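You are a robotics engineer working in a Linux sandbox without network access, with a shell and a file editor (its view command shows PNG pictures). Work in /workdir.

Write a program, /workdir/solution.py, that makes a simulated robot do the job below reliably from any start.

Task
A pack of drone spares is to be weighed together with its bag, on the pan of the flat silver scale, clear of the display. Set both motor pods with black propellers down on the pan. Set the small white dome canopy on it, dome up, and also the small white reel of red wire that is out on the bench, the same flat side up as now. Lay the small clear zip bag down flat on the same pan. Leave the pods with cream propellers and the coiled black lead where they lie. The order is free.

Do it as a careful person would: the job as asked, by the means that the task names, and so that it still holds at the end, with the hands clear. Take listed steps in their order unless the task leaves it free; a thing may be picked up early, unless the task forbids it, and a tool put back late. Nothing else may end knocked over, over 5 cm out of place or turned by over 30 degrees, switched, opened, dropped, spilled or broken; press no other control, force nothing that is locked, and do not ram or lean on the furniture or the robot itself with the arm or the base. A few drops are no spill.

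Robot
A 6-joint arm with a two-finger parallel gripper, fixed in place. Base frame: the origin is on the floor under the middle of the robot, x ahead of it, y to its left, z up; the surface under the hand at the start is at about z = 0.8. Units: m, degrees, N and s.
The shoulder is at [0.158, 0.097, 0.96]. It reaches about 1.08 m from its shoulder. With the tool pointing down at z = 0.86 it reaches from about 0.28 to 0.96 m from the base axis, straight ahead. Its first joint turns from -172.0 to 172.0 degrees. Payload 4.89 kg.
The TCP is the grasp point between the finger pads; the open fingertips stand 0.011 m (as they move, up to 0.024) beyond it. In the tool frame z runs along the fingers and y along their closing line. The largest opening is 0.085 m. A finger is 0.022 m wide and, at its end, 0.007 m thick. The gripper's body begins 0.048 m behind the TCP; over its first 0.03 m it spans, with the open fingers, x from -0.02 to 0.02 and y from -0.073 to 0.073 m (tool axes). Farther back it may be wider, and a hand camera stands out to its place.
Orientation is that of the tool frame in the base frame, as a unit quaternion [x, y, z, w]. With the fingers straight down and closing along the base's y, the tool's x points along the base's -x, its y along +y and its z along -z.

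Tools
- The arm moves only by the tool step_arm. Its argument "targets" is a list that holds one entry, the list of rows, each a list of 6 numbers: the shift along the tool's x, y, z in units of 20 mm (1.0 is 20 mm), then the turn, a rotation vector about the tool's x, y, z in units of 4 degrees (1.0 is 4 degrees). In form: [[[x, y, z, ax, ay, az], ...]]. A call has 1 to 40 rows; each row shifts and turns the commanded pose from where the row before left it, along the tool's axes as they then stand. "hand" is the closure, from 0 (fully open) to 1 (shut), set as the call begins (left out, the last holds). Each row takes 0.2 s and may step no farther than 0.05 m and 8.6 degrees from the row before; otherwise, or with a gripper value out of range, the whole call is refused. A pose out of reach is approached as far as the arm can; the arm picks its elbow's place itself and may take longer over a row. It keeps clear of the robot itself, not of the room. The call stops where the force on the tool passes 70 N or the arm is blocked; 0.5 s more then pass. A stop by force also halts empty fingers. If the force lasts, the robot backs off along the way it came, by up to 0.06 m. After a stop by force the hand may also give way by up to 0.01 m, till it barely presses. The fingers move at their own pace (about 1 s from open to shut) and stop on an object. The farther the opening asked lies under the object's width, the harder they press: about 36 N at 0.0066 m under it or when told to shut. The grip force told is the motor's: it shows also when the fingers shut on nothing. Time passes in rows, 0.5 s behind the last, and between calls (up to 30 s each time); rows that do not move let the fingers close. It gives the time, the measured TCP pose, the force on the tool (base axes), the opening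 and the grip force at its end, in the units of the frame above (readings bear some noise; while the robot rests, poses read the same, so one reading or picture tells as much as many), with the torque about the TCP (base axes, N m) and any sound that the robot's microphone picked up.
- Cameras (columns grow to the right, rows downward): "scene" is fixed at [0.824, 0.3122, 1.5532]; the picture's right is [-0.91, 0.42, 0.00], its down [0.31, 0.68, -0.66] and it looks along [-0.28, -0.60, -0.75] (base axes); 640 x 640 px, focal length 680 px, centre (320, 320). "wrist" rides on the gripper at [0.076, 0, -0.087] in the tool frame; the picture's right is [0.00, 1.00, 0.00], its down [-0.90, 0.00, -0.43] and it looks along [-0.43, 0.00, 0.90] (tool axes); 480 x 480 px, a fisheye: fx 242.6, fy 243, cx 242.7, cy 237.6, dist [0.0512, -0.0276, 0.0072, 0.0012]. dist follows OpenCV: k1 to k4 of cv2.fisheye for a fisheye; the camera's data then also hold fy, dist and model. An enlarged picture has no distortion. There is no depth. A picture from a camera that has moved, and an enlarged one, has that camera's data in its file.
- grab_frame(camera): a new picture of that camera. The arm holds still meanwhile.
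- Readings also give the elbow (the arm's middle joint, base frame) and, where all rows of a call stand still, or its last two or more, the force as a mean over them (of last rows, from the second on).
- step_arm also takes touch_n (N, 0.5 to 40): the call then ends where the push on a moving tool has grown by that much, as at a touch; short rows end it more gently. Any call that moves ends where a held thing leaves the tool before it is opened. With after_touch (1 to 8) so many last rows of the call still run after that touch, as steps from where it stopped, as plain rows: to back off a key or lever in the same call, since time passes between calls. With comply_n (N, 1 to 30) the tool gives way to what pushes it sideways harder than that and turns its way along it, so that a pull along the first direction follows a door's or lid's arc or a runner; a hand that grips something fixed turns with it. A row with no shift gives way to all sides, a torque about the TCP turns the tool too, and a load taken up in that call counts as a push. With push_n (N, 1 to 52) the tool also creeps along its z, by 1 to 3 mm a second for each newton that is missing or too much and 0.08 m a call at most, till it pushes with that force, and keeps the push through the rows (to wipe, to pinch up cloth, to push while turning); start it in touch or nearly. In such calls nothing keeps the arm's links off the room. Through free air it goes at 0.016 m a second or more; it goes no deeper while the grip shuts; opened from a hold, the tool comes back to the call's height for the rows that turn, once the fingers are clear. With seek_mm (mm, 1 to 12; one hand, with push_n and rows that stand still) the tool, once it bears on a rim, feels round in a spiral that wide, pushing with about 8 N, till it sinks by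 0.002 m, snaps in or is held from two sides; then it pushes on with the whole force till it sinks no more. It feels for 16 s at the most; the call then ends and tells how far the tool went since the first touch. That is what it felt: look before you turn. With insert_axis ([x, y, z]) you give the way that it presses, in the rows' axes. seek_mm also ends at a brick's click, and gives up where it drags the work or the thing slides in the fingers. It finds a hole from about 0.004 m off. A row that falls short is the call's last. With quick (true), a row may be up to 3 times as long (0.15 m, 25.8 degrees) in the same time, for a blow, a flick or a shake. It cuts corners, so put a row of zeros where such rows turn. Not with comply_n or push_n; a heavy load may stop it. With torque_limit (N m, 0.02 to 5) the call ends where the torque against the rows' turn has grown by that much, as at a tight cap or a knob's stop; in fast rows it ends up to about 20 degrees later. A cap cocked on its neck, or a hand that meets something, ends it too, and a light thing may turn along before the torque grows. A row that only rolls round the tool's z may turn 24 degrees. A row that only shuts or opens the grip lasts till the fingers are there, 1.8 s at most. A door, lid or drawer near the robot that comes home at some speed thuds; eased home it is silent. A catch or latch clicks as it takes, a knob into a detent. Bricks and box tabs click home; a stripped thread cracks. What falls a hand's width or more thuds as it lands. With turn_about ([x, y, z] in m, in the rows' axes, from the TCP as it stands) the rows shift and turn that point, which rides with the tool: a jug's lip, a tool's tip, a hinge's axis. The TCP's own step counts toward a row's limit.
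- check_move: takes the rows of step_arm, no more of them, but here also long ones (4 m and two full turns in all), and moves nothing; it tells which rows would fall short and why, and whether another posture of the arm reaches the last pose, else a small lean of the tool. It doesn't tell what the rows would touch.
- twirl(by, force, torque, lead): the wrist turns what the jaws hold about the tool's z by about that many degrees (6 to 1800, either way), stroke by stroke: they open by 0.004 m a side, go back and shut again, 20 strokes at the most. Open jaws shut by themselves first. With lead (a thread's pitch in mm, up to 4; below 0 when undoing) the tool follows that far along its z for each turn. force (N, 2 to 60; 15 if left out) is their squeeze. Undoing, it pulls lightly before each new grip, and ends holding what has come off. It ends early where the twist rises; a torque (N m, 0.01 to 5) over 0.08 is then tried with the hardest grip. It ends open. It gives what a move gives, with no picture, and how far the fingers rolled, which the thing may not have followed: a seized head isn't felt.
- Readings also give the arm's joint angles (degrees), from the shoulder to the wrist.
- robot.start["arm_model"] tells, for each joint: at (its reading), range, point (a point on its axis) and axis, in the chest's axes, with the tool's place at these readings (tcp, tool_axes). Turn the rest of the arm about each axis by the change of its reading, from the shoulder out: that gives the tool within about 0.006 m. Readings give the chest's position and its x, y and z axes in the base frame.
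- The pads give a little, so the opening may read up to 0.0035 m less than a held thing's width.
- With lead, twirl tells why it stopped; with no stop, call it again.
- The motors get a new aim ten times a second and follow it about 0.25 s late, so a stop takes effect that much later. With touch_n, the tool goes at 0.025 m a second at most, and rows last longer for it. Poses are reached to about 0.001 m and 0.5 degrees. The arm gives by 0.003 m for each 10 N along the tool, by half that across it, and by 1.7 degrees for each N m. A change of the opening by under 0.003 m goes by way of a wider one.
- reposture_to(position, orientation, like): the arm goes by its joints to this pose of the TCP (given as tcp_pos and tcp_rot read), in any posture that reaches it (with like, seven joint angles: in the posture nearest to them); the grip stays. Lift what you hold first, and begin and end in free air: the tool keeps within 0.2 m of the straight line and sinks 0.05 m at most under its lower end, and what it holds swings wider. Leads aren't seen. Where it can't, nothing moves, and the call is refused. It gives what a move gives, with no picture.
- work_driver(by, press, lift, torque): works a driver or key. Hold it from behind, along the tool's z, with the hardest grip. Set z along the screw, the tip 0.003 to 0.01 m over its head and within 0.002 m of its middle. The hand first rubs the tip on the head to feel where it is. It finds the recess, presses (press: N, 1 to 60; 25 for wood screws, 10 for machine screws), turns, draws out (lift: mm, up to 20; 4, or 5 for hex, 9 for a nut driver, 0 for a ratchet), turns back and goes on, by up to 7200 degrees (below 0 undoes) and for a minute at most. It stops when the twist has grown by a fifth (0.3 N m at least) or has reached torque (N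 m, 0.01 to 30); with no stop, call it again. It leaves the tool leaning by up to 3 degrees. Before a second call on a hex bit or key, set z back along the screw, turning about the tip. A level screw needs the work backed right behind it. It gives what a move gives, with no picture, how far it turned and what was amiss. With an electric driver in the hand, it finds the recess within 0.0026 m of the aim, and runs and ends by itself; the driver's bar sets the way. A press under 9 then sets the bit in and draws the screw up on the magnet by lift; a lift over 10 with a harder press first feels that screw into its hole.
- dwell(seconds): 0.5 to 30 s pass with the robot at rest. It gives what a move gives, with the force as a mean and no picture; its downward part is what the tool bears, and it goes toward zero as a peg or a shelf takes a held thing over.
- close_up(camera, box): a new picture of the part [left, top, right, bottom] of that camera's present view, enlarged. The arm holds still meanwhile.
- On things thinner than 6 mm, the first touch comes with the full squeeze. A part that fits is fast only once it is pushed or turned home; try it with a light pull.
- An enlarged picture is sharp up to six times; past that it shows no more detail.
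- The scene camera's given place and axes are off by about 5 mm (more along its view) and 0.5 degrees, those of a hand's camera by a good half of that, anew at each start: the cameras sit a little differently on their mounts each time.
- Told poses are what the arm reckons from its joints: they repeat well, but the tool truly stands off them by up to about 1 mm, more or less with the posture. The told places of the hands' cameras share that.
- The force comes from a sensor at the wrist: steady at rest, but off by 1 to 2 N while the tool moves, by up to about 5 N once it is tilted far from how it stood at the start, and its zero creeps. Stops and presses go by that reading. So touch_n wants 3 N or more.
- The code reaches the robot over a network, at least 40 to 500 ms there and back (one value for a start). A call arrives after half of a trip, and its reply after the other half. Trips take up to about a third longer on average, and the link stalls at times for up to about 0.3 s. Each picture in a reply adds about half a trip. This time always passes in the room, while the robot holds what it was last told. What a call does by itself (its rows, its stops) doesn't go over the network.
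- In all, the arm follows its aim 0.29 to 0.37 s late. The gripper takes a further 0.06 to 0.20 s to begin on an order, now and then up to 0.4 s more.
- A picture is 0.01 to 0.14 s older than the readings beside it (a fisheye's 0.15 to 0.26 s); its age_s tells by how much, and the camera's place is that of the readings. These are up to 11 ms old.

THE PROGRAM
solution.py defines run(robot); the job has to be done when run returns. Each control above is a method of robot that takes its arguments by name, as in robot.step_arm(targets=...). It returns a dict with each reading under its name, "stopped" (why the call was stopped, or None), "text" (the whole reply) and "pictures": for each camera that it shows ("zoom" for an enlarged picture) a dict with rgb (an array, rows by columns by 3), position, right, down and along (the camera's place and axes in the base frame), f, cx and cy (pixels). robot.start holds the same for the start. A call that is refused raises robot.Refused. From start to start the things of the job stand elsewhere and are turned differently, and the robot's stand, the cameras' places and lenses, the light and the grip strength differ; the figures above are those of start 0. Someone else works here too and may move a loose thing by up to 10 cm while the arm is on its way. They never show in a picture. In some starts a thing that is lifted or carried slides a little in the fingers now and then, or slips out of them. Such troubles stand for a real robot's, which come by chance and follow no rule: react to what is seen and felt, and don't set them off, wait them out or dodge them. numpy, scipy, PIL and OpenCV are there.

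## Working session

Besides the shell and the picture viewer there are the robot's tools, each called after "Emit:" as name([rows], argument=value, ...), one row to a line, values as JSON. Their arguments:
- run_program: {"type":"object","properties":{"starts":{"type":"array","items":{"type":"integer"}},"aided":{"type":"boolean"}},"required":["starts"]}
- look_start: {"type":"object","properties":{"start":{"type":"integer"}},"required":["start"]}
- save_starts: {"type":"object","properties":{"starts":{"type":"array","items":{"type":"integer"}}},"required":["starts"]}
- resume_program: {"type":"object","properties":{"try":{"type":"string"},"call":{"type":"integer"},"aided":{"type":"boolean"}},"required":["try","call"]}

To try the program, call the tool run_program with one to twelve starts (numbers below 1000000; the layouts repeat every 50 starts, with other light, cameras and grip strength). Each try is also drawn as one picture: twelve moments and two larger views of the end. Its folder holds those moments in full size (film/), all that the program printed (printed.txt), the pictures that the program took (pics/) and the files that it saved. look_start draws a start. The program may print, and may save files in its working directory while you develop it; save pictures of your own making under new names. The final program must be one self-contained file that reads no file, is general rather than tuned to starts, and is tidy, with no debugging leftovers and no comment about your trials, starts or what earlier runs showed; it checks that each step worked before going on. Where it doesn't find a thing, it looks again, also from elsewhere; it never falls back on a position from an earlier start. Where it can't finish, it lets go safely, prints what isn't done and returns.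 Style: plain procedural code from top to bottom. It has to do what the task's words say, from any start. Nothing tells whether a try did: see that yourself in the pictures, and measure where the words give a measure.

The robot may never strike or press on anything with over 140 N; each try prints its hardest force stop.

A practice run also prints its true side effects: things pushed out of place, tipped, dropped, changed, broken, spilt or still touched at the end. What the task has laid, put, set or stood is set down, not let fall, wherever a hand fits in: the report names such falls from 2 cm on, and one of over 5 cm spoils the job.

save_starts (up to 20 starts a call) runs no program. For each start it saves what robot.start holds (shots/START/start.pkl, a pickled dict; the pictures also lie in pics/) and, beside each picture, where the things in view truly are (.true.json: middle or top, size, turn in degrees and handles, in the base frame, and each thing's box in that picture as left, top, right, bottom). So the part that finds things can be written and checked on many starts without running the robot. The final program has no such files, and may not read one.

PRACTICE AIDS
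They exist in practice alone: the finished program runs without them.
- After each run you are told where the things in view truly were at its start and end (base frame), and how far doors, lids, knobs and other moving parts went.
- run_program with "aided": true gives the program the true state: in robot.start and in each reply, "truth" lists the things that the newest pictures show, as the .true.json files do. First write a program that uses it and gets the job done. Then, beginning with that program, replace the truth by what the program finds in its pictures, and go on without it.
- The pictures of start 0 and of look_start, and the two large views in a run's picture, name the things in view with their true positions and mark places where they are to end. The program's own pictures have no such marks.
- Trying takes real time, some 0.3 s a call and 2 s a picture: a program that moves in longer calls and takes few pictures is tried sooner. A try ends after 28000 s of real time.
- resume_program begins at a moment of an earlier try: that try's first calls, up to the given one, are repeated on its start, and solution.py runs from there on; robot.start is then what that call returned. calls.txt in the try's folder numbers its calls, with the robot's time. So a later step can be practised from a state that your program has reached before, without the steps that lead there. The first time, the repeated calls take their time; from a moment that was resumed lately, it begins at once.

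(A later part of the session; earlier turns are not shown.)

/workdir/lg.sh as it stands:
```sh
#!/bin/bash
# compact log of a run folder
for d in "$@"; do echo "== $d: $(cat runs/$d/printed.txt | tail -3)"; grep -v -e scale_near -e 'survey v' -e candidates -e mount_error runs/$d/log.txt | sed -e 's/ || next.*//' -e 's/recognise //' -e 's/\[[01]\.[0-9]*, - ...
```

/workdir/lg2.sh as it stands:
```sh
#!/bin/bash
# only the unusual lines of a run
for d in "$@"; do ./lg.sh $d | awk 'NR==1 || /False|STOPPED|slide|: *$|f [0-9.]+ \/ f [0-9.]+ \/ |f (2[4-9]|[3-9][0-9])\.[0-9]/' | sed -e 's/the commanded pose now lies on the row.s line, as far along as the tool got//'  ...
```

Emit:
run_program(starts=[54,63,68,80,55,76,78], aided=true)

```text
start 54: the program ran to its end; ended at 550 s after 280 calls; force stops 0; side effects: none; picture: runs/021_start54/film.png
truly, at the start (base frame, m): black anticlockwise motor pod middle [0.942, -0.076, 0.818], turned 178.0 degrees; bench scale pan top [0.678, -0.25, 0.818], turned -90.0 degrees; black anticlockwise motor pod middle [0.889, -0.034, 0.821], turned 87.0 degrees; drone canopy middle [1.02, -0.04, 0.809], turned 95.0 degrees; wire reel middle [0.681, -0.388, 0.811], turned -163.0 degrees; zip bag middle [0.666, -0.067, 0.804], its own corners [[0.622, -0.033, 0.805], [0.616, -0.091, 0.806], [0.71, -0.1, 0.804], [0.715, -0.042, 0.805]], 100% lying open; bench scale middle [0.66, -0.25, 0.809], turned -90.0 degrees; arm card middle [0.797, 0.034, 0.804], turned 177.0 degrees; bench scale tare button middle [0.574, -0.305, 0.819], slid to -0.0 (shut 0.0, open 0.002); charging lead middle [0.807, -0.08, 0.801]; USB plug middle [0.818, -0.076, 0.803], turned -124.0 degrees; white clockwise motor pod middle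 [0.878, -0.098, 0.816], turned -63.0 degrees; guide cover middle [0.86, 0.04, 0.803], turned to -0.0 degrees (shut 0.0, open 178.0); build guide middle [0.86, 0.04, 0.802], turned -86.0 degrees; parts list middle [0.865, 0.039, 0.8], its own corners [[0.787, 0.087, 0.8], [0.794, -0.02, 0.8], [0.944, -0.01, 0.8], [0.936, 0.098, 0.8]], 100% lying open; arm card middle [0.831, -0.225, 0.801], turned -88.0 degrees
truly, at the end (base frame, m): black anticlockwise motor pod middle [0.722, -0.293, 0.836], turned -86.0 degrees; bench scale pan top [0.678, -0.25, 0.818], turned -90.0 degrees; black anticlockwise motor pod middle [0.721, -0.222, 0.839], turned 51.0 degrees; drone canopy middle [0.693, -0.248, 0.827], turned 96.0 degrees; wire reel middle [0.63, -0.302, 0.829], turned 176.0 degrees; zip bag middle [0.636, -0.226, 0.822], its own corners [[0.607, -0.182, 0.819], [0.661, -0.182, 0.818], [0.636, -0.241, 0.823], [0.619, -0.272, 0.832]], 78% lying open; propeller middle [0.738, -0.21, 0.823], turned to -0.1 degrees (shut 0.0, open 360.0); bench scale middle [0.66, -0.25, 0.809], turned -90.0 degrees; arm card middle [0.797, 0.034, 0.804], turned 177.0 degrees; bench scale tare button middle [0.574, -0.305, 0.819], slid to -0.0 (shut 0.0, open 0.002); charging lead middle [0.807, -0.08, 0.801]; USB plug middle [0.818, -0.076, 0.803], turned -124.0 degrees; propeller middle [0.739, -0.284, 0.823], turned to -0.1 degrees (shut 0.0, open 360.0); white clockwise motor pod middle [0.878, -0.098, 0.816], turned -63.0 degrees; guide cover middle [0.86, 0.04, 0.803], turned to -0.0 degrees (shut 0.0, open 178.0); build guide middle [0.86, 0.04, 0.802], turned -86.0 degrees
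truly, parts that move: bench scale tare button slides from 0 (shut) to 2 (open) mm: -0 at the start, -0 to -0 on the way, -0 at the end; guide cover turns from 0 (shut) to 178 (open) degrees: -0 at the start, -0 to -0 on the way, -0 at the end; propeller turns from 0 (shut) to 360 (open) degrees: 1.3 at the start, -0.1 to 1.3 on the way, -0.1 at the end; propeller turns from 0 (shut) to 360 (open) degrees: 0 at the start, 0 to 0 on the way, 0 at the end; propeller turns from 0 (shut) to 360 (open) degrees: 1.3 at the start, 1.3 to 1.3 on the way, 1.3 at the end; throttle dial turns from 0 (shut) to 120 (open) degrees: 0 at the start, 0 to 0 on the way, 0 at the end; charger mode slider slides from 0 (shut) to 32 (open) mm: 0 at the start, 0 to 0 on the way, 0 at the end; charger start key slides from 0 (shut) to 2 (open) mm: -0 at the start, -0 to -0 on the way, -0 at the end
All five things are on the pan.

start 63: the program ran to its end; ended at 445 s after 233 calls; force stops 0; side effects: none; picture: runs/021_start63/film.png
truly, at the start (base frame, m): black anticlockwise motor pod middle [0.892, -0.076, 0.818], turned 178.0 degrees; bench scale pan top [0.628, -0.25, 0.818], turned -90.0 degrees; black anticlockwise motor pod middle [0.839, -0.034, 0.821], turned 87.0 degrees; drone canopy middle [0.965, -0.107, 0.809], turned -94.0 degrees; wire reel middle [0.582, -0.546, 0.811], turned -152.0 degrees; zip bag middle [0.617, -0.066, 0.804], its own corners [[0.572, -0.033, 0.805], [0.566, -0.091, 0.806], [0.66, -0.1, 0.804], [0.665, -0.042, 0.805]], 100% lying open; flight hub middle [0.8, 0.25, 0.809], turned -90.0 degrees; arm card middle [0.747, 0.034, 0.804], turned 177.0 degrees; guide cover middle [0.81, 0.041, 0.803], turned to -0.0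 degrees (shut 0.0, open 178.0); build guide middle [0.81, 0.041, 0.802], turned -86.0 degrees; parts list middle [0.815, 0.039, 0.8], its own corners [[0.737, 0.088, 0.8], [0.744, -0.02, 0.8], [0.894, -0.009, 0.8], [0.886, 0.098, 0.8]], 100% lying open; arm card middle [0.841, 0.031, 0.806], turned 180.0 degrees; arm card middle [0.847, 0.042, 0.804], turned -180.0 degrees; micro plug middle [0.728, -0.094, 0.802], turned -93.0 degrees
truly, at the end (base frame, m): black anticlockwise motor pod middle [0.674, -0.298, 0.836], turned -86.0 degrees; bench scale pan top [0.628, -0.25, 0.818], turned -90.0 degrees; black anticlockwise motor pod middle [0.675, -0.222, 0.839], turned 51.0 degrees; drone canopy middle [0.645, -0.254, 0.827], turned -94.0 degrees; wire reel middle [0.582, -0.302, 0.829], turned -162.0 degrees; zip bag middle [0.592, -0.231, 0.823], its own corners [[0.566, -0.281, 0.824], [0.62, -0.274, 0.828], [0.619, -0.184, 0.821], [0.562, -0.187, 0.831]], 97% lying open; flight hub middle [0.8, 0.25, 0.809], turned -90.0 degrees; arm card middle [0.747, 0.034, 0.804], turned 178.0 degrees; guide cover middle [0.81, 0.041, 0.803], turned to -0.0 degrees (shut 0.0, open 178.0); build guide middle [0.81, 0.041, 0.802], turned -86.0 degrees; parts list middle [0.815, 0.039, 0.8], its own corners [[0.737, 0.088, 0.8], [0.744, -0.02, 0.8], [0.894, -0.009, 0.8], [0.886, 0.098, 0.8]], 100% lying open; arm card middle [0.841, 0.032, 0.806], turned 180.0 degrees; arm card middle [0.847, 0.042, 0.804], turned -179.0 degrees; micro plug middle [0.728, -0.094, 0.802], turned -93.0 degrees
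truly, parts that move: guide cover turns from 0 (shut) to 178 (open) degrees: -0 at the start, -0 to -0 on the way, -0 at the end; bench scale tare button slides from 0 (shut) to 2 (open) mm: -0 at the start, -0 to -0 on the way, -0 at the end; propeller turns from 0 (shut) to 360 (open) degrees: 0 at the start, 0 to 1.3 on the way, 0 at the end; propeller turns from 0 (shut) to 360 (open) degrees: 0 at the start, 0 to 0 on the way, 0 at the end; propeller turns from 0 (shut) to 360 (open) degrees: 1.3 at the start, 1.3 to 1.3 on the way, 1.3 at the end; throttle dial turns from 0 (shut) to 120 (open) degrees: 0 at the start, 0 to 0 on the way, 0 at the end; charger mode slider slides from 0 (shut) to 32 (open) mm: 0 at the start, 0 to 0 on the way, 0 at the end; charger start key slides from 0 (shut) to 2 (open) mm: -0 at the start, -0 to -0 on the way, -0 at the end
All five things are on the pan.

start 68: the program ran to its end; ended at 465 s after 273 calls; force stops 0; side effects: none; picture: runs/021_start68/film.png
truly, at the start (base frame, m): black anticlockwise motor pod middle [0.842, -0.076, 0.818], turned 178.0 degrees; bench scale pan top [0.578, -0.25, 0.818], turned -90.0 degrees; black anticlockwise motor pod middle [0.789, -0.034, 0.821], turned 87.0 degrees; drone canopy middle [0.918, -0.122, 0.809], turned 86.0 degrees; wire reel middle [0.585, -0.476, 0.811], turned -32.0 degrees; zip bag middle [0.567, -0.066, 0.804], its own corners [[0.522, -0.033, 0.805], [0.516, -0.091, 0.806], [0.61, -0.1, 0.804], [0.615, -0.042, 0.805]], 100% lying open; bench scale tare button middle [0.474, -0.305, 0.819], slid to -0.0 (shut 0.0, open 0.002); bench scale middle [0.56, -0.25, 0.809], turned -90.0 degrees
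truly, at the end (base frame, m): black anticlockwise motor pod middle [0.62, -0.297, 0.836], turned -86.0 degrees; bench scale pan top [0.578, -0.25, 0.818], turned -90.0 degrees; black anticlockwise motor pod middle [0.621, -0.222, 0.839], turned 51.0 degrees; drone canopy middle [0.596, -0.252, 0.827], turned 86.0 degrees; wire reel middle [0.532, -0.303, 0.829], turned -12.0 degrees; zip bag middle [0.54, -0.226, 0.823], its own corners [[0.509, -0.272, 0.828], [0.558, -0.266, 0.84], [0.572, -0.182, 0.82], [0.514, -0.178, 0.82]], 94% lying open; bench scale tare button middle [0.474, -0.305, 0.819], slid to -0.0 (shut 0.0, open 0.002); bench scale middle [0.56, -0.25, 0.809], turned -90.0 degrees; propeller middle [0.636, -0.288, 0.823], turned to 1.7 degrees (shut 0.0, open 360.0)
truly, parts that move: bench scale tare button slides from 0 (shut) to 2 (open) mm: -0 at the start, -0 to -0 on the way, -0 at the end; guide cover turns from 0 (shut) to 178 (open) degrees: -0 at the start, -0 to -0 on the way, -0 at the end; propeller turns from 0 (shut) to 360 (open) degrees: 0 at the start, 0 to 0 on the way, 0 at the end; propeller turns from 0 (shut) to 360 (open) degrees: 1.3 at the start, 1.2 to 1.3 on the way, 1.2 at the end; propeller turns from 0 (shut) to 360 (open) degrees: 0 at the start, 0 to 0 on the way, 0 at the end; throttle dial turns from 0 (shut) to 120 (open) degrees: 0 at the start, 0 to 0 on the way, 0 at the end; charger mode slider slides from 0 (shut) to 32 (open) mm: 0 at the start, 0 to 0 on the way, 0 at the end; charger start key slides from 0 (shut) to 2 (open) mm: -0 at the start, -0 to -0 on the way, -0 at the end
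All five things are on the pan.

start 80: the program ran to its end; ended at 415 s after 228 calls; force stops 0; side effects: none; picture: runs/021_start80/film.png
truly, at the start (base frame, m): black anticlockwise motor pod middle [0.942, -0.126, 0.818], turned 178.0 degrees; bench scale pan top [0.678, -0.3, 0.818], turned -90.0 degrees; black anticlockwise motor pod middle [0.889, -0.084, 0.821], turned 87.0 degrees; drone canopy middle [0.744, -0.158, 0.809], turned -162.0 degrees; wire reel middle [0.646, -0.633, 0.811], turned 11.0 degrees; zip bag middle [0.666, -0.117, 0.804], its own corners [[0.622, -0.083, 0.805], [0.616, -0.141, 0.806], [0.71, -0.15, 0.804], [0.715, -0.092, 0.805]], 100% lying open; arm card middle [0.797, -0.016, 0.804], turned 177.0 degrees; flight hub middle [0.85, 0.2, 0.809], turned -90.0 degrees; guide cover middle [0.86, -0.01, 0.803], turned to -0.0 degrees (shut 0.0, open 178.0); build guide middle [0.86, -0.01, 0.802], turned -86.0 degrees; parts list middle [0.865, -0.011, 0.8], its own corners [[0.787, 0.037, 0.8], [0.794, -0.07, 0.8], [0.944, -0.06, 0.8], [0.936, 0.048, 0.8]], 100% lying open; micro plug middle [0.778, -0.144, 0.802], turned -93.0 degrees; arm card middle [0.891, -0.019, 0.806], turned 180.0 degrees; arm card middle [0.897, -0.009, 0.804], turned -180.0 degrees; charging lead middle [0.807, -0.13, 0.801]; USB plug middle [0.818, -0.126, 0.803], turned -124.0 degrees
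truly, at the end (base frame, m): black anticlockwise motor pod middle [0.723, -0.345, 0.836], turned -86.0 degrees; bench scale pan top [0.678, -0.3, 0.818], turned -90.0 degrees; black anticlockwise motor pod middle [0.723, -0.271, 0.839], turned 51.0 degrees; drone canopy middle [0.695, -0.299, 0.827], turned -161.0 degrees; wire reel middle [0.632, -0.351, 0.829], turned 1.0 degrees; zip bag middle [0.637, -0.272, 0.824], its own corners [[0.61, -0.321, 0.827], [0.662, -0.315, 0.833], [0.667, -0.227, 0.819], [0.609, -0.227, 0.824]], 97% lying open; arm card middle [0.797, -0.016, 0.804], turned 177.0 degrees; flight hub middle [0.85, 0.2, 0.809], turned -90.0 degrees; guide cover middle [0.86, -0.01, 0.803], turned to -0.0 degrees (shut 0.0, open 178.0); build guide middle [0.86, -0.01, 0.802], turned -86.0 degrees; parts list middle [0.865, -0.011, 0.8], its own corners [[0.787, 0.037, 0.8], [0.794, -0.07, 0.8], [0.944, -0.06, 0.8], [0.936, 0.048, 0.8]], 100% lying open; micro plug middle [0.778, -0.144, 0.802], turned -93.0 degrees; arm card middle [0.891, -0.019, 0.806], turned 180.0 degrees; arm card middle [0.897, -0.008, 0.804], turned -180.0 degrees; charging lead middle [0.807, -0.13, 0.801]; USB plug middle [0.818, -0.126, 0.803], turned -124.0 degrees
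truly, parts that move: guide cover turns from 0 (shut) to 178 (open) degrees: -0 at the start, -0 to -0 on the way, -0 at the end; propeller turns from 0 (shut) to 360 (open) degrees: 1.3 at the start, -0.2 to 1.3 on the way, -0.2 at the end; propeller turns from 0 (shut) to 360 (open) degrees: 1.3 at the start, 1.3 to 1.3 on the way, 1.3 at the end; propeller turns from 0 (shut) to 360 (open) degrees: 0 at the start, 0 to 0 on the way, 0 at the end; throttle dial turns from 0 (shut) to 120 (open) degrees: 0 at the start, 0 to 0 on the way, 0 at the end; charger mode slider slides from 0 (shut) to 32 (open) mm: 0 at the start, 0 to 0 on the way, 0 at the end; thrust stand switch turns from 0 (shut) to 24 (open) degrees: 0 at the start, 0 to 0 on the way, 0 at the end; charger start key slides from 0 (shut) to 2 (open) mm: -0 at the start, -0 to -0 on the way, -0 at the end
All five things are on the pan.

start 55: the program ran to its end; ended at 440 s after 228 calls; force stops 0; side effects: none; picture: runs/021_start55/film.png
truly, at the start (base frame, m): black anticlockwise motor pod middle [0.892, -0.076, 0.818], turned 178.0 degrees; bench scale pan top [0.628, -0.25, 0.818], turned -90.0 degrees; black anticlockwise motor pod middle [0.839, -0.034, 0.821], turned 87.0 degrees; drone canopy middle [0.868, -0.139, 0.809], turned -90.0 degrees; wire reel middle [0.505, -0.507, 0.811], turned 0.0 degrees; zip bag middle [0.616, -0.066, 0.804], its own corners [[0.572, -0.033, 0.805], [0.566, -0.091, 0.806], [0.66, -0.1, 0.804], [0.665, -0.042, 0.805]], 100% lying open; arm card middle [0.747, 0.034, 0.804], turned 177.0 degrees; flight hub middle [0.8, 0.25, 0.809], turned -90.0 degrees; guide cover middle [0.81, 0.04, 0.803], turned to -0.0 degrees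 (shut 0.0, open 178.0); build guide middle [0.81, 0.04, 0.802], turned -86.0 degrees; parts list middle [0.815, 0.039, 0.8], its own corners [[0.737, 0.087, 0.8], [0.744, -0.02, 0.8], [0.894, -0.01, 0.8], [0.886, 0.098, 0.8]], 100% lying open; micro plug middle [0.728, -0.094, 0.802], turned -93.0 degrees; charging lead middle [0.757, -0.08, 0.801]; USB plug middle [0.768, -0.076, 0.803], turned -124.0 degrees; arm card middle [0.841, 0.031, 0.806], turned 180.0 degrees; arm card middle [0.847, 0.041, 0.804], turned -180.0 degrees
truly, at the end (base frame, m): black anticlockwise motor pod middle [0.672, -0.293, 0.836], turned -86.0 degrees; bench scale pan top [0.628, -0.25, 0.818], turned -90.0 degrees; black anticlockwise motor pod middle [0.674, -0.222, 0.839], turned 50.0 degrees; drone canopy middle [0.646, -0.248, 0.827], turned -33.0 degrees; wire reel middle [0.58, -0.301, 0.829], turned -20.0 degrees; zip bag middle [0.587, -0.222, 0.825], its own corners [[0.562, -0.272, 0.827], [0.615, -0.263, 0.832], [0.614, -0.175, 0.819], [0.556, -0.178, 0.824]], 97% lying open; arm card middle [0.747, 0.034, 0.804], turned 177.0 degrees; flight hub middle [0.8, 0.25, 0.809], turned -90.0 degrees; guide cover middle [0.81, 0.04, 0.803], turned to -0.0 degrees (shut 0.0, open 178.0); build guide middle [0.81, 0.04, 0.802], turned -86.0 degrees; parts list middle [0.815, 0.039, 0.8], its own corners [[0.737, 0.087, 0.8], [0.744, -0.02, 0.8], [0.894, -0.01, 0.8], [0.886, 0.098, 0.8]], 100% lying open; micro plug middle [0.728, -0.094, 0.802], turned -93.0 degrees; charging lead middle [0.757, -0.08, 0.801]; USB plug middle [0.768, -0.076, 0.803], turned -124.0 degrees; arm card middle [0.841, 0.031, 0.806], turned 180.0 degrees; arm card middle [0.847, 0.041, 0.804], turned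 -180.0 degrees
truly, parts that move: guide cover turns from 0 (shut) to 178 (open) degrees: -0 at the start, -0 to -0 on the way, -0 at the end; bench scale tare button slides from 0 (shut) to 2 (open) mm: -0 at the start, -0 to -0 on the way, -0 at the end; propeller turns from 0 (shut) to 360 (open) degrees: 0 at the start, 0 to 0.1 on the way, 0.1 at the end; propeller turns from 0 (shut) to 360 (open) degrees: 0 at the start, 0 to 0 on the way, 0 at the end; propeller turns from 0 (shut) to 360 (open) degrees: 1.3 at the start, 1.3 to 1.3 on the way, 1.3 at the end; throttle dial turns from 0 (shut) to 120 (open) degrees: 0 at the start, 0 to 0 on the way, 0 at the end; charger mode slider slides from 0 (shut) to 32 (open) mm: 0 at the start, 0 to 0 on the way, 0 at the end; charger start key slides from 0 (shut) to 2 (open) mm: -0 at the start, -0 to -0 on the way, -0 at the end
All five things are on the pan.

start 76: the program ran to its end; ended at 452 s after 227 calls; force stops 0; side effects: none; picture: runs/021_start76/film.png
truly, at the start (base frame, m): black anticlockwise motor pod middle [0.892, -0.076, 0.818], turned 178.0 degrees; bench scale pan top [0.628, -0.25, 0.818], turned -90.0 degrees; black anticlockwise motor pod middle [0.839, -0.034, 0.821], turned 87.0 degrees; drone canopy middle [0.868, -0.139, 0.809], turned -90.0 degrees; wire reel middle [0.481, -0.472, 0.811], turned -34.0 degrees; zip bag middle [0.617, -0.066, 0.804], its own corners [[0.572, -0.033, 0.805], [0.566, -0.091, 0.806], [0.66, -0.1, 0.804], [0.665, -0.042, 0.805]], 100% lying open; bench scale tare button middle [0.524, -0.305, 0.819], slid to -0.0 (shut 0.0, open 0.002); bench scale middle [0.61, -0.25, 0.809], turned -90.0 degrees
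truly, at the end (base frame, m): black anticlockwise motor pod middle [0.671, -0.296, 0.836], turned -86.0 degrees; bench scale pan top [0.628, -0.25, 0.818], turned -90.0 degrees; black anticlockwise motor pod middle [0.674, -0.221, 0.839], turned 51.0 degrees; drone canopy middle [0.646, -0.249, 0.827], turned -21.0 degrees; wire reel middle [0.582, -0.3, 0.829], turned -101.0 degrees; zip bag middle [0.586, -0.223, 0.825], its own corners [[0.561, -0.273, 0.828], [0.613, -0.266, 0.832], [0.614, -0.177, 0.819], [0.556, -0.179, 0.823]], 96% lying open; bench scale tare button middle [0.524, -0.305, 0.819], slid to -0.0 (shut 0.0, open 0.002); bench scale middle [0.61, -0.25, 0.809], turned -90.0 degrees; propeller middle [0.688, -0.287, 0.823], turned to -0.1 degrees (shut 0.0, open 360.0); propeller middle [0.69, -0.208, 0.823], turned to -0.4 degrees (shut 0.0, open 360.0)
truly, parts that move: bench scale tare button slides from 0 (shut) to 2 (open) mm: -0 at the start, -0 to -0 on the way, -0 at the end; guide cover turns from 0 (shut) to 178 (open) degrees: -0 at the start, -0 to -0 on the way, -0 at the end; propeller turns from 0 (shut) to 360 (open) degrees: 0 at the start, -0.1 to 0 on the way, -0.1 at the end; propeller turns from 0 (shut) to 360 (open) degrees: 0 at the start, 0 to 0 on the way, 0 at the end; propeller turns from 0 (shut) to 360 (open) degrees: 1.3 at the start, 1.3 to 1.3 on the way, 1.3 at the end; throttle dial turns from 0 (shut) to 120 (open) degrees: 0 at the start, 0 to 0 on the way, 0 at the end; thrust stand switch turns from 0 (shut) to 24 (open) degrees: 0 at the start, 0 to 0 on the way, 0 at the end; charger mode slider slides from 0 (shut) to 32 (open) mm: 0 at the start, 0 to 0 on the way, 0 at the end
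All five things are on the pan.

start 78: the program ran to its end; ended at 438 s after 232 calls; force stops 0; side effects: none; picture: runs/021_start78/film.png
truly, at the start (base frame, m): black anticlockwise motor pod middle [0.892, -0.126, 0.818], turned 178.0 degrees; bench scale pan top [0.628, -0.3, 0.818], turned -90.0 degrees; black anticlockwise motor pod middle [0.839, -0.084, 0.821], turned 87.0 degrees; drone canopy middle [0.868, -0.189, 0.809], turned -90.0 degrees; wire reel middle [0.681, -0.589, 0.811], turned -87.0 degrees; zip bag middle [0.616, -0.116, 0.804], its own corners [[0.572, -0.083, 0.805], [0.566, -0.141, 0.806], [0.66, -0.15, 0.804], [0.665, -0.092, 0.805]], 100% lying open; arm card middle [0.747, -0.016, 0.804], turned 177.0 degrees; micro plug middle [0.728, -0.144, 0.802], turned -93.0 degrees; guide cover middle [0.81, -0.01, 0.803], turned to -0.0 degrees (shut 0.0, open 178.0); charging lead middle [0.757, -0.13, 0.801]; build guide middle [0.81, -0.01, 0.802], turned -86.0 degrees; USB plug middle [0.768, -0.126, 0.803], turned -124.0 degrees; parts list middle [0.815, -0.011, 0.8], its own corners [[0.737, 0.037, 0.8], [0.744, -0.07, 0.8], [0.894, -0.06, 0.8], [0.886, 0.048, 0.8]], 100% lying open; arm card middle [0.841, -0.019, 0.806], turned 180.0 degrees; arm card middle [0.847, -0.009, 0.804], turned -180.0 degrees; propeller middle [0.836, -0.127, 0.821], turned to 0.0 degrees (shut 0.0, open 360.0)
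truly, at the end (base frame, m): black anticlockwise motor pod middle [0.67, -0.346, 0.836], turned -86.0 degrees; bench scale pan top [0.628, -0.3, 0.818], turned -90.0 degrees; black anticlockwise motor pod middle [0.672, -0.272, 0.839], turned 50.0 degrees; drone canopy middle [0.645, -0.302, 0.827], turned -33.0 degrees; wire reel middle [0.582, -0.354, 0.829], turned -127.0 degrees; zip bag middle [0.583, -0.277, 0.824], its own corners [[0.558, -0.327, 0.827], [0.613, -0.32, 0.832], [0.609, -0.23, 0.82], [0.551, -0.233, 0.823]], 98% lying open; arm card middle [0.747, -0.016, 0.804], turned 177.0 degrees; micro plug middle [0.728, -0.144, 0.802], turned -93.0 degrees; guide cover middle [0.81, -0.01, 0.803], turned to -0.0 degrees (shut 0.0, open 178.0); charging lead middle [0.757, -0.13, 0.801]; build guide middle [0.81, -0.01, 0.802], turned -86.0 degrees; USB plug middle [0.768, -0.126, 0.803], turned -124.0 degrees; parts list middle [0.815, -0.011, 0.8], its own corners [[0.737, 0.037, 0.8], [0.744, -0.07, 0.8], [0.894, -0.06, 0.8], [0.886, 0.048, 0.8]], 100% lying open; arm card middle [0.841, -0.019, 0.806], turned 180.0 degrees; arm card middle [0.847, -0.009, 0.804], turned -180.0 degrees; propeller middle [0.836, -0.127, 0.821], turned to 0.0 degrees (shut 0.0, open 360.0)
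truly, parts that move: guide cover turns from 0 (shut) to 178 (open) degrees: -0 at the start, -0 to -0 on the way, -0 at the end; propeller turns from 0 (shut) to 360 (open) degrees: 0 at the start, 0 to 0.2 on the way, 0 at the end; propeller turns from 0 (shut) to 360 (open) degrees: 0 at the start, 0 to 0 on the way, 0 at the end; propeller turns from 0 (shut) to 360 (open) degrees: 1.3 at the start, 1.3 to 1.3 on the way, 1.3 at the end; propeller turns from 0 (shut) to 360 (open) degrees: 0 at the start, 0 to 0 on the way, 0 at the end; throttle dial turns from 0 (shut) to 120 (open) degrees: 0 at the start, 0 to 0 on the way, 0 at the end; thrust stand switch turns from 0 (shut) to 24 (open) degrees: 0 at the start, 0 to 0 on the way, 0 at the end; charger mode slider slides from 0 (shut) to 32 (open) mm: 0 at the start, 0 to 0 on the way, 0 at the end
All five things are on the pan.
```

```bash
cd /workdir && ./lg2.sh $(ls runs | grep ^021)
```

```text
== 021_start54: All five things are on the pan.
[ 61.0] v02 zip bag: fit 0.68 like 0.96 pan [-13, 184] yaw -5.6 /  yaw -51 lean 0 turn 95 / f 8.9 / pinch gap 0.0011 grip 5 / step STOPPED stopped in row 17: the held thing left the tool;  at [0.6118, -0.1433, 0.8835] gap 0.0000 / carry False gap 0.0000 grip 0 / transfer zip bag [0.608, -0.118, 0.807] (0.99, 0.82)
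[ 98.5] v03 zip bag: fit 0.58 like 0.80 pan [-70, 132] yaw 72.7 /  yaw -62 lean 0 turn -163 / f 9.1 / f 8.9 / f 9.1 / pinch gap 0.0011 grip 35 / f 20.4 / carry gap 0.0008 grip 34 / transfer zip bag [0.61, -0.243, 0.824] (0.78, 0.834)
[177.8] v05 zip bag: fit 0.44 like 0.88 pan [-65, 7] yaw -48.3 / f 4.3 / slide_bag done / transfer zip bag [0.636, -0.226, 0.822] (0.78, 0.832)
== 021_start55: All five things are on the pan.
== 021_start63: All five things are on the pan.
== 021_start68: All five things are on the pan.
[ 55.4] v02 zip bag: fit 0.68 like 0.97 pan [-12, 184] yaw -5.4 /  yaw -50 lean 0 turn 95 / f 8.8 / f 8.8 / pinch gap 0.0016 grip 24 / f 20.1 / carry gap 0.0013 grip 23 / transfer zip bag [0.535, -0.226, 0.825] (0.95, 0.836)
[108.0] v03 zip bag: fit 0.58 like 0.93 pan [-42, 24] yaw -79.6 / f 4.0 / slide_bag done / transfer zip bag [0.54, -0.226, 0.823] (0.94, 0.84)
[359.5] v13 black pod: 
== 021_start76: All five things are on the pan.
== 021_start78: All five things are on the pan.
== 021_start80: All five things are on the pan.
```

```bash
cd /workdir; ls; wc -l src/*.py; cat src/a_base.py
```

```text
dev.py
e003.npy
ed.py
errs.pkl
ex1.py
ex2.py
ex3.py
ex4.py
ex5.py
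exh.py
final.py
idx.py
lg.sh
lg2.sh
lib.py
mk.sh
mont.py
pics
podA.pkl
podm.py
pods.pkl
runs
shots
solution.py
src
src_bak_1803
start0
sv.py
t1.py
t10.py
t11.py
t12.py
t13.py
t14.py
t15.py
t16.py
t17.py
t18.py
t19.py
t2.py
t20.py
t21.py
t22.py
t3.py
t4.py
t5.py
t6.py
t7.py
t8.py
t9.py
tab.py
tab2.py
tv.py
v
vis.py
x1.py
x2.py
   43 src/a2_cal.py
  277 src/a_base.py
   98 src/b_find.py
   86 src/c_pod.py
  221 src/d_search.py
  358 src/e_hand.py
   18 src/x_drop.py
   56 src/z_log.py
 1157 total
"""Put two black motor pods, the canopy, the wire reel and the zip bag on the pan of the scale.

Things are found with the wrist camera. Lengths are in metres and angles in degrees.
"""
from itertools import combinations, product

import cv2
import numpy as np
from scipy.ndimage import label, map_coordinates, maximum_filter
from scipy.optimize import least_squares, minimize
from scipy.spatial.transform import Rotation

UP = np.array([0.0, 0.0, 1.0])
BENCH = 0.8                                 # height of the bench top
PAN = BENCH + 0.018
TOOL_DOWN = np.diag([-1.0, 1.0, -1.0])      # fingers down, closing along the base's y
OPEN = 0.0853
FINGER_WIDTH = 0.022
WRIST = 0.26                                # from the TCP back to the wrist's housing
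WRIST_REACH = 0.86                          # comfortable distance of the wrist from the first joint
YAW_RANGE = (-150.0, 115.0)                 # turns of the hand that the last joint allows
LOOK_HEIGHT = 0.125                         # TCP over a thing for a close look
SURVEY_HEIGHT = 0.3
SURVEY_STOPS = [(0.5, 0.0), (0.74, 0.0), (0.98, 0.0), (0.98, -0.48), (0.74, -0.48), (0.5, -0.48)]
MAP_CELL = 0.0015
STILL = [[0.0] * 6]

# Outlines are rectangles with rounded corners, at a level over what the thing lies on.
SHAPES = {
    "scale": {"length": 0.22, "width": 0.17, "corner": 0.018, "level": PAN - BENCH},
    "zip bag": {"length": 0.094, "width": 0.058, "corner": 0.001, "level": 0.004, "film": True},
    "wire reel": {"length": 0.044, "width": 0.044, "corner": 0.022, "level": 0.022},
    "canopy": {"length": 0.046, "width": 0.046, "corner": 0.023, "level": 0.007},
}
PAN_SHIFT = 0.018                           # from the scale's middle to the pan's, away from the display
PAN_HALF = np.array([0.07, 0.073])

# Places on the pan, from its middle: away from the display, and across.
SLOTS = [("zip bag", (-0.038, 0.0235)), ("wire reel", (-0.046, -0.051)), ("canopy", (0.018, 0.0)),
         ("black pod", (0.042, -0.037)), ("black pod", (0.042, 0.040))]
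# What a thing fills in its slot: half sizes along those two ways, and height.
BULK = {"zip bag": (0.025, 0.04, 0.012), "wire reel": (0.022, 0.022, 0.022), "canopy": (0.023, 0.023, 0.02),
        "black pod": (0.025, 0.03, 0.045)}

state = {}                                  # robot, last reading, camera mount, what was seen


# ---------------------------------------------------------------- geometry

def unit(v):
    return v / np.linalg.norm(v)


def spin(yaw):
    return Rotation.from_euler("z", yaw, degrees=True).as_matrix()


def heading(v):
    return np.degrees(np.arctan2(v[1], v[0]))


def wrap(angle, period=360.0):
    return (angle + period / 2) % period - period / 2


def apart(a, b):
    return np.linalg.norm((a - b)[..., :2], axis=-1)


def at(p, z):
    return np.array([p[0], p[1], z], float)


def lean_to(axis):
    """The shortest turn that takes straight down to the given axis."""
    normal = np.cross(-UP, axis)
    sine = np.linalg.norm(normal)
    return Rotation.from_rotvec(normal / max(sine, 1e-9) * np.arctan2(sine, -axis[2])).as_matrix()


def tool_frame(yaw, axis=-UP):
    return lean_to(axis) @ spin(yaw) @ TOOL_DOWN


def yaw_of(frame):
    return heading((lean_to(frame[:, 2]).T @ frame @ TOOL_DOWN)[:, 0])


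def reach_axis(p):
    """Tool axis at p: straight down, or leaning so that the wrist stays in reach and stays
    over the front of the bench, since lamps and shelves overhang its back."""
    base = state["first_joint"]
    limit = state["scale"]["pan"][0] + 0.25 if state["scale"] and p[2] < BENCH + 0.27 else 0.72
    wrist = np.array([min(p[0], limit), p[1]]) - base
    wrist = base + wrist * min(1.0, WRIST_REACH / np.linalg.norm(wrist))
    out = (p[:2] - wrist) / WRIST
    out *= min(1.0, 0.6 / max(np.linalg.norm(out), 1e-9))
    return at(out, -np.sqrt(1.0 - out @ out))


# ---------------------------------------------------------------- arm and hand

def tool_pose():
    reading = state["reading"]
    return np.array(reading["tcp_pos"], float), Rotation.from_quat(reading["tcp_rot"]).as_matrix()


def finger_gap():
    return state["reading"]["finger_gap"]


def tip_length(gap):
    """How far the fingertips stand beyond the TCP at an opening."""
    return float(np.interp(gap, [0.017, 0.034, 0.051, 0.0685, OPEN], [0.0243, 0.023, 0.0205, 0.0165, 0.0106]))


def step(rows, gap=None, **options):
    """Send rows to the arm. True if they all ran."""
    if gap is not None:
        options["hand"] = float(np.interp(gap, [0.0, 0.0088, 0.0512, OPEN], [1.0, 0.9, 0.4, 0.0]))
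    for first in range(0, len(rows), 40):
        state["reading"] = state["robot"].step_arm(targets=[rows[first:first + 40]], **options)
        if state["reading"]["stopped"]:
            return False
    return True


def rows_through(legs):
    """Rows for straight legs, each (position, frame, longest step), from the present pose."""
    here, frame = tool_pose()
    rows = []
    for goal, goal_frame, stride in legs:
        start, axis, yaw, goal_yaw = here, frame[:, 2], yaw_of(frame), yaw_of(goal_frame)
        turn = np.hypot(goal_yaw - yaw, np.degrees(np.linalg.norm(goal_frame[:, 2] - axis)) * 1.3)
        count = int(max(np.linalg.norm(goal - start) / stride, turn / 7.8)) + 1
        for t in np.arange(1, count + 1) / count:
            there = start + t * (goal - start)
            turned = tool_frame(yaw + t * (goal_yaw - yaw), unit(axis + t * (goal_frame[:, 2] - axis)))
            twist = Rotation.from_matrix(frame.T @ turned).as_rotvec(degrees=True)
            rows.append(np.r_[frame.T @ (there - here) / 0.02, twist / 4.0].tolist())
            here, frame = there, turned
    return rows


def move(*legs, **options):
    """True if the tool got to the end of the last leg."""
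    return step(rows_through(legs) + STILL, **options) and np.linalg.norm(tool_pose()[0] - legs[-1][0]) < 0.01


def set_hand(gap, **options):
    return step(STILL * 4, gap=gap, **options)


def hover(p, yaw):
    """Take the open, empty hand to p, rising first where it is low."""
    here, frame = tool_pose()
    if here[2] < BENCH + LOOK_HEIGHT - 0.01:
        move((at(here, BENCH + LOOK_HEIGHT), frame, 0.02))
    return move((p, tool_frame(yaw, reach_axis(p)), 0.045), gap=OPEN)


# ---------------------------------------------------------------- camera

def camera_axes(camera):
    return np.stack([camera["right"], camera["down"], camera["along"]], axis=1)


def project(view, points):
    local = (points - view["position"]) @ view["axes"]
    return local[..., :2] / np.maximum(local[..., 2:], 1e-3) * view["f"] + view["centre"]


def back_project(view, pixels, z):
    rays = np.c_[(pixels - view["centre"]) / view["f"], np.ones(len(pixels))] @ view["axes"].T
    return view["position"] + rays * ((z - view["position"][2]) / rays[:, 2:])


def corrected(view, error):
    """The view with the mount's error (shift and turn, in the camera's axes) taken out."""
    axes = view["told_axes"]
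    return dict(view, position=view["told_position"] + axes @ error[:3],
                axes=axes @ Rotation.from_rotvec(error[3:]).as_matrix())


def as_view(picture):
    centre = np.array([picture["cx"], picture["cy"]])
    rows, cols = np.indices(picture["rgb"].shape[:2])
    across, down = (cols - centre[0]) / picture["f"], (rows - centre[1]) / picture["f"]
    free = (down < 0.12) | ((np.abs(across) < 0.26) & (down < 0.55))    # not hidden by the open hand
    free &= np.hypot(across, down) < 1.9
    view = {"rgb": np.asarray(picture["rgb"], np.float32), "free": free.astype(np.float32),
            "f": picture["f"], "centre": centre,
            "told_position": np.array(picture["position"]), "told_axes": camera_axes(picture)}
    return corrected(view, state["mount_error"])


def blur(image, sigma):
    return cv2.GaussianBlur(image, (0, 0), sigma)


def disc(diameter):
    return cv2.getStructuringElement(cv2.MORPH_ELLIPSE, (int(diameter) | 1,) * 2)


def with_layers(view):
    """The view with more layers: the distance from the edge of anything black and of a thin black
    line (below 0 inside), how far fine detail exceeds the grain, and the surroundings of hard edges."""
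    per_mm = view["f"] * 0.001 / ((view["middle"] - view["position"]) @ view["axes"][:, 2])
    bright = cv2.morphologyEx(blur(view["rgb"].max(axis=2), 0.6), cv2.MORPH_OPEN, disc(2.6 * per_mm))
    small = cv2.resize(bright.astype(np.uint8), None, fx=0.5 / per_mm, fy=0.5 / per_mm, interpolation=cv2.INTER_AREA)
    black = (bright < 0.62 * cv2.resize(cv2.medianBlur(small, 25), bright.shape[::-1])) & (view["free"] > 0)
    line = black & (bright < 0.62 * cv2.morphologyEx(bright, cv2.MORPH_CLOSE, disc(7.0 * per_mm)))
    for name, mask in (("black", black), ("line", line)):
        outside, inside = (cv2.distanceTransform(m.astype(np.uint8), cv2.DIST_L2, 5) for m in (~mask, mask))
        view[name] = np.float32(np.minimum(outside - inside + mask - 0.5, 20 * per_mm) * 0.001 / per_mm)
    grey = np.log(view["rgb"].mean(axis=2) + 15.0)
    detail = blur(np.abs(blur(grey, 0.6 * per_mm) - blur(grey, 1.5 * per_mm)), 1.8 * per_mm)
    view["detail"] = detail - np.float32(np.percentile(detail, 25))
    step_up = cv2.morphologyEx(np.log(bright + 15.0), cv2.MORPH_GRADIENT, disc(2.0 * per_mm))
    view["hard"] = cv2.dilate((step_up > 0.4).astype(np.float32), disc(7.0 * per_mm))
    slope = np.hypot(*np.gradient(blur(np.log(view["rgb"] + 15.0), 1.5), axis=(0, 1))).max(axis=2)
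    view["edges"] = cv2.dilate((slope > 0.06).astype(np.float32), disc(5.0 * per_mm))
    return view


def distance_to(layer, view, points):
    rows, cols = view[layer].shape
    pixels = np.rint(project(view, points)).astype(int)
    inside = (pixels > 0).all(axis=-1) & (pixels[..., 0] < cols) & (pixels[..., 1] < rows)
    return np.where(inside, view[layer][pixels[..., 1] * inside, pixels[..., 0] * inside], 0.004)


def photograph(middle, half):
    """An enlarged wrist picture of the square that reaches half round the middle."""
    here, frame = tool_pose()
    lens = state["lens"]
    corners = middle + half * np.array([[1, 0, 0], [-1, 0, 0], [0, 1, 0], [0, -1, 0]]) @ spin(yaw_of(frame)).T
    local = ((corners - here) @ frame - lens["place"]) @ lens["axes"]
    off = np.linalg.norm(local[:, :2], axis=1, keepdims=True) + 1e-9
    pixels = lens["centre"] + lens["f"] * np.arctan2(off, local[:, 2:]) * local[:, :2] / off
    side = np.clip(np.ptp(pixels, axis=0).max(), 60, 320)
    corner = np.clip((pixels.min(axis=0) + pixels.max(axis=0) - side) / 2, 0, lens["size"] - side)
    box = [int(v) for v in np.r_[corner, corner + side]]
    view = as_view(state["robot"].close_up(camera="wrist", box=box)["pictures"]["zoom"])
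    return with_layers(dict(view, middle=np.array(middle, float)))


def look_at(middle, half, yaw=0.0, shift=(0.0, 0.0), height=LOOK_HEIGHT):
    hover(middle + at(shift, height), yaw)
    return photograph(middle, half)


def plane(middle, half, cell):
    """Points of a level square; rows run along the base's x and columns along its y."""
    ticks = np.arange(-round(half / cell), round(half / cell) + 1) * cell
    x, y = np.meshgrid(ticks, ticks, indexing="ij")
    return np.stack([x, y, np.zeros_like(x)], axis=-1) + middle


def sample(view, points, layer="rgb"):
    """What a view shows at an array of points."""
    pixels = project(view, points).astype(np.float32)
    flat = pixels.reshape(-1, pixels.shape[-2], 2)
    values = cv2.remap(view[layer], flat[..., 0], flat[..., 1], cv2.INTER_LINEAR)
    return values.reshape(points.shape[:-1] + view[layer].shape[2:])


def begin(robot):
    start = robot.start
    state.clear()
    state.update(robot=robot, reading=start, mount_error=np.zeros(6), scale=None, survey=[], surveys=0,
                 cleared=[], placed={},
                 first_joint=np.array(start["arm_model"]["point"][0][:2]) + start["chest position"][:2])
    here, frame = tool_pose()
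    wrist = start["pictures"]["wrist"]
    state["lens"] = {"place": (wrist["position"] - here) @ frame, "axes": frame.T @ camera_axes(wrist),
                     "f": wrist["f"], "centre": np.array([wrist["cx"], wrist["cy"]]), "size": len(wrist["rgb"])}
```

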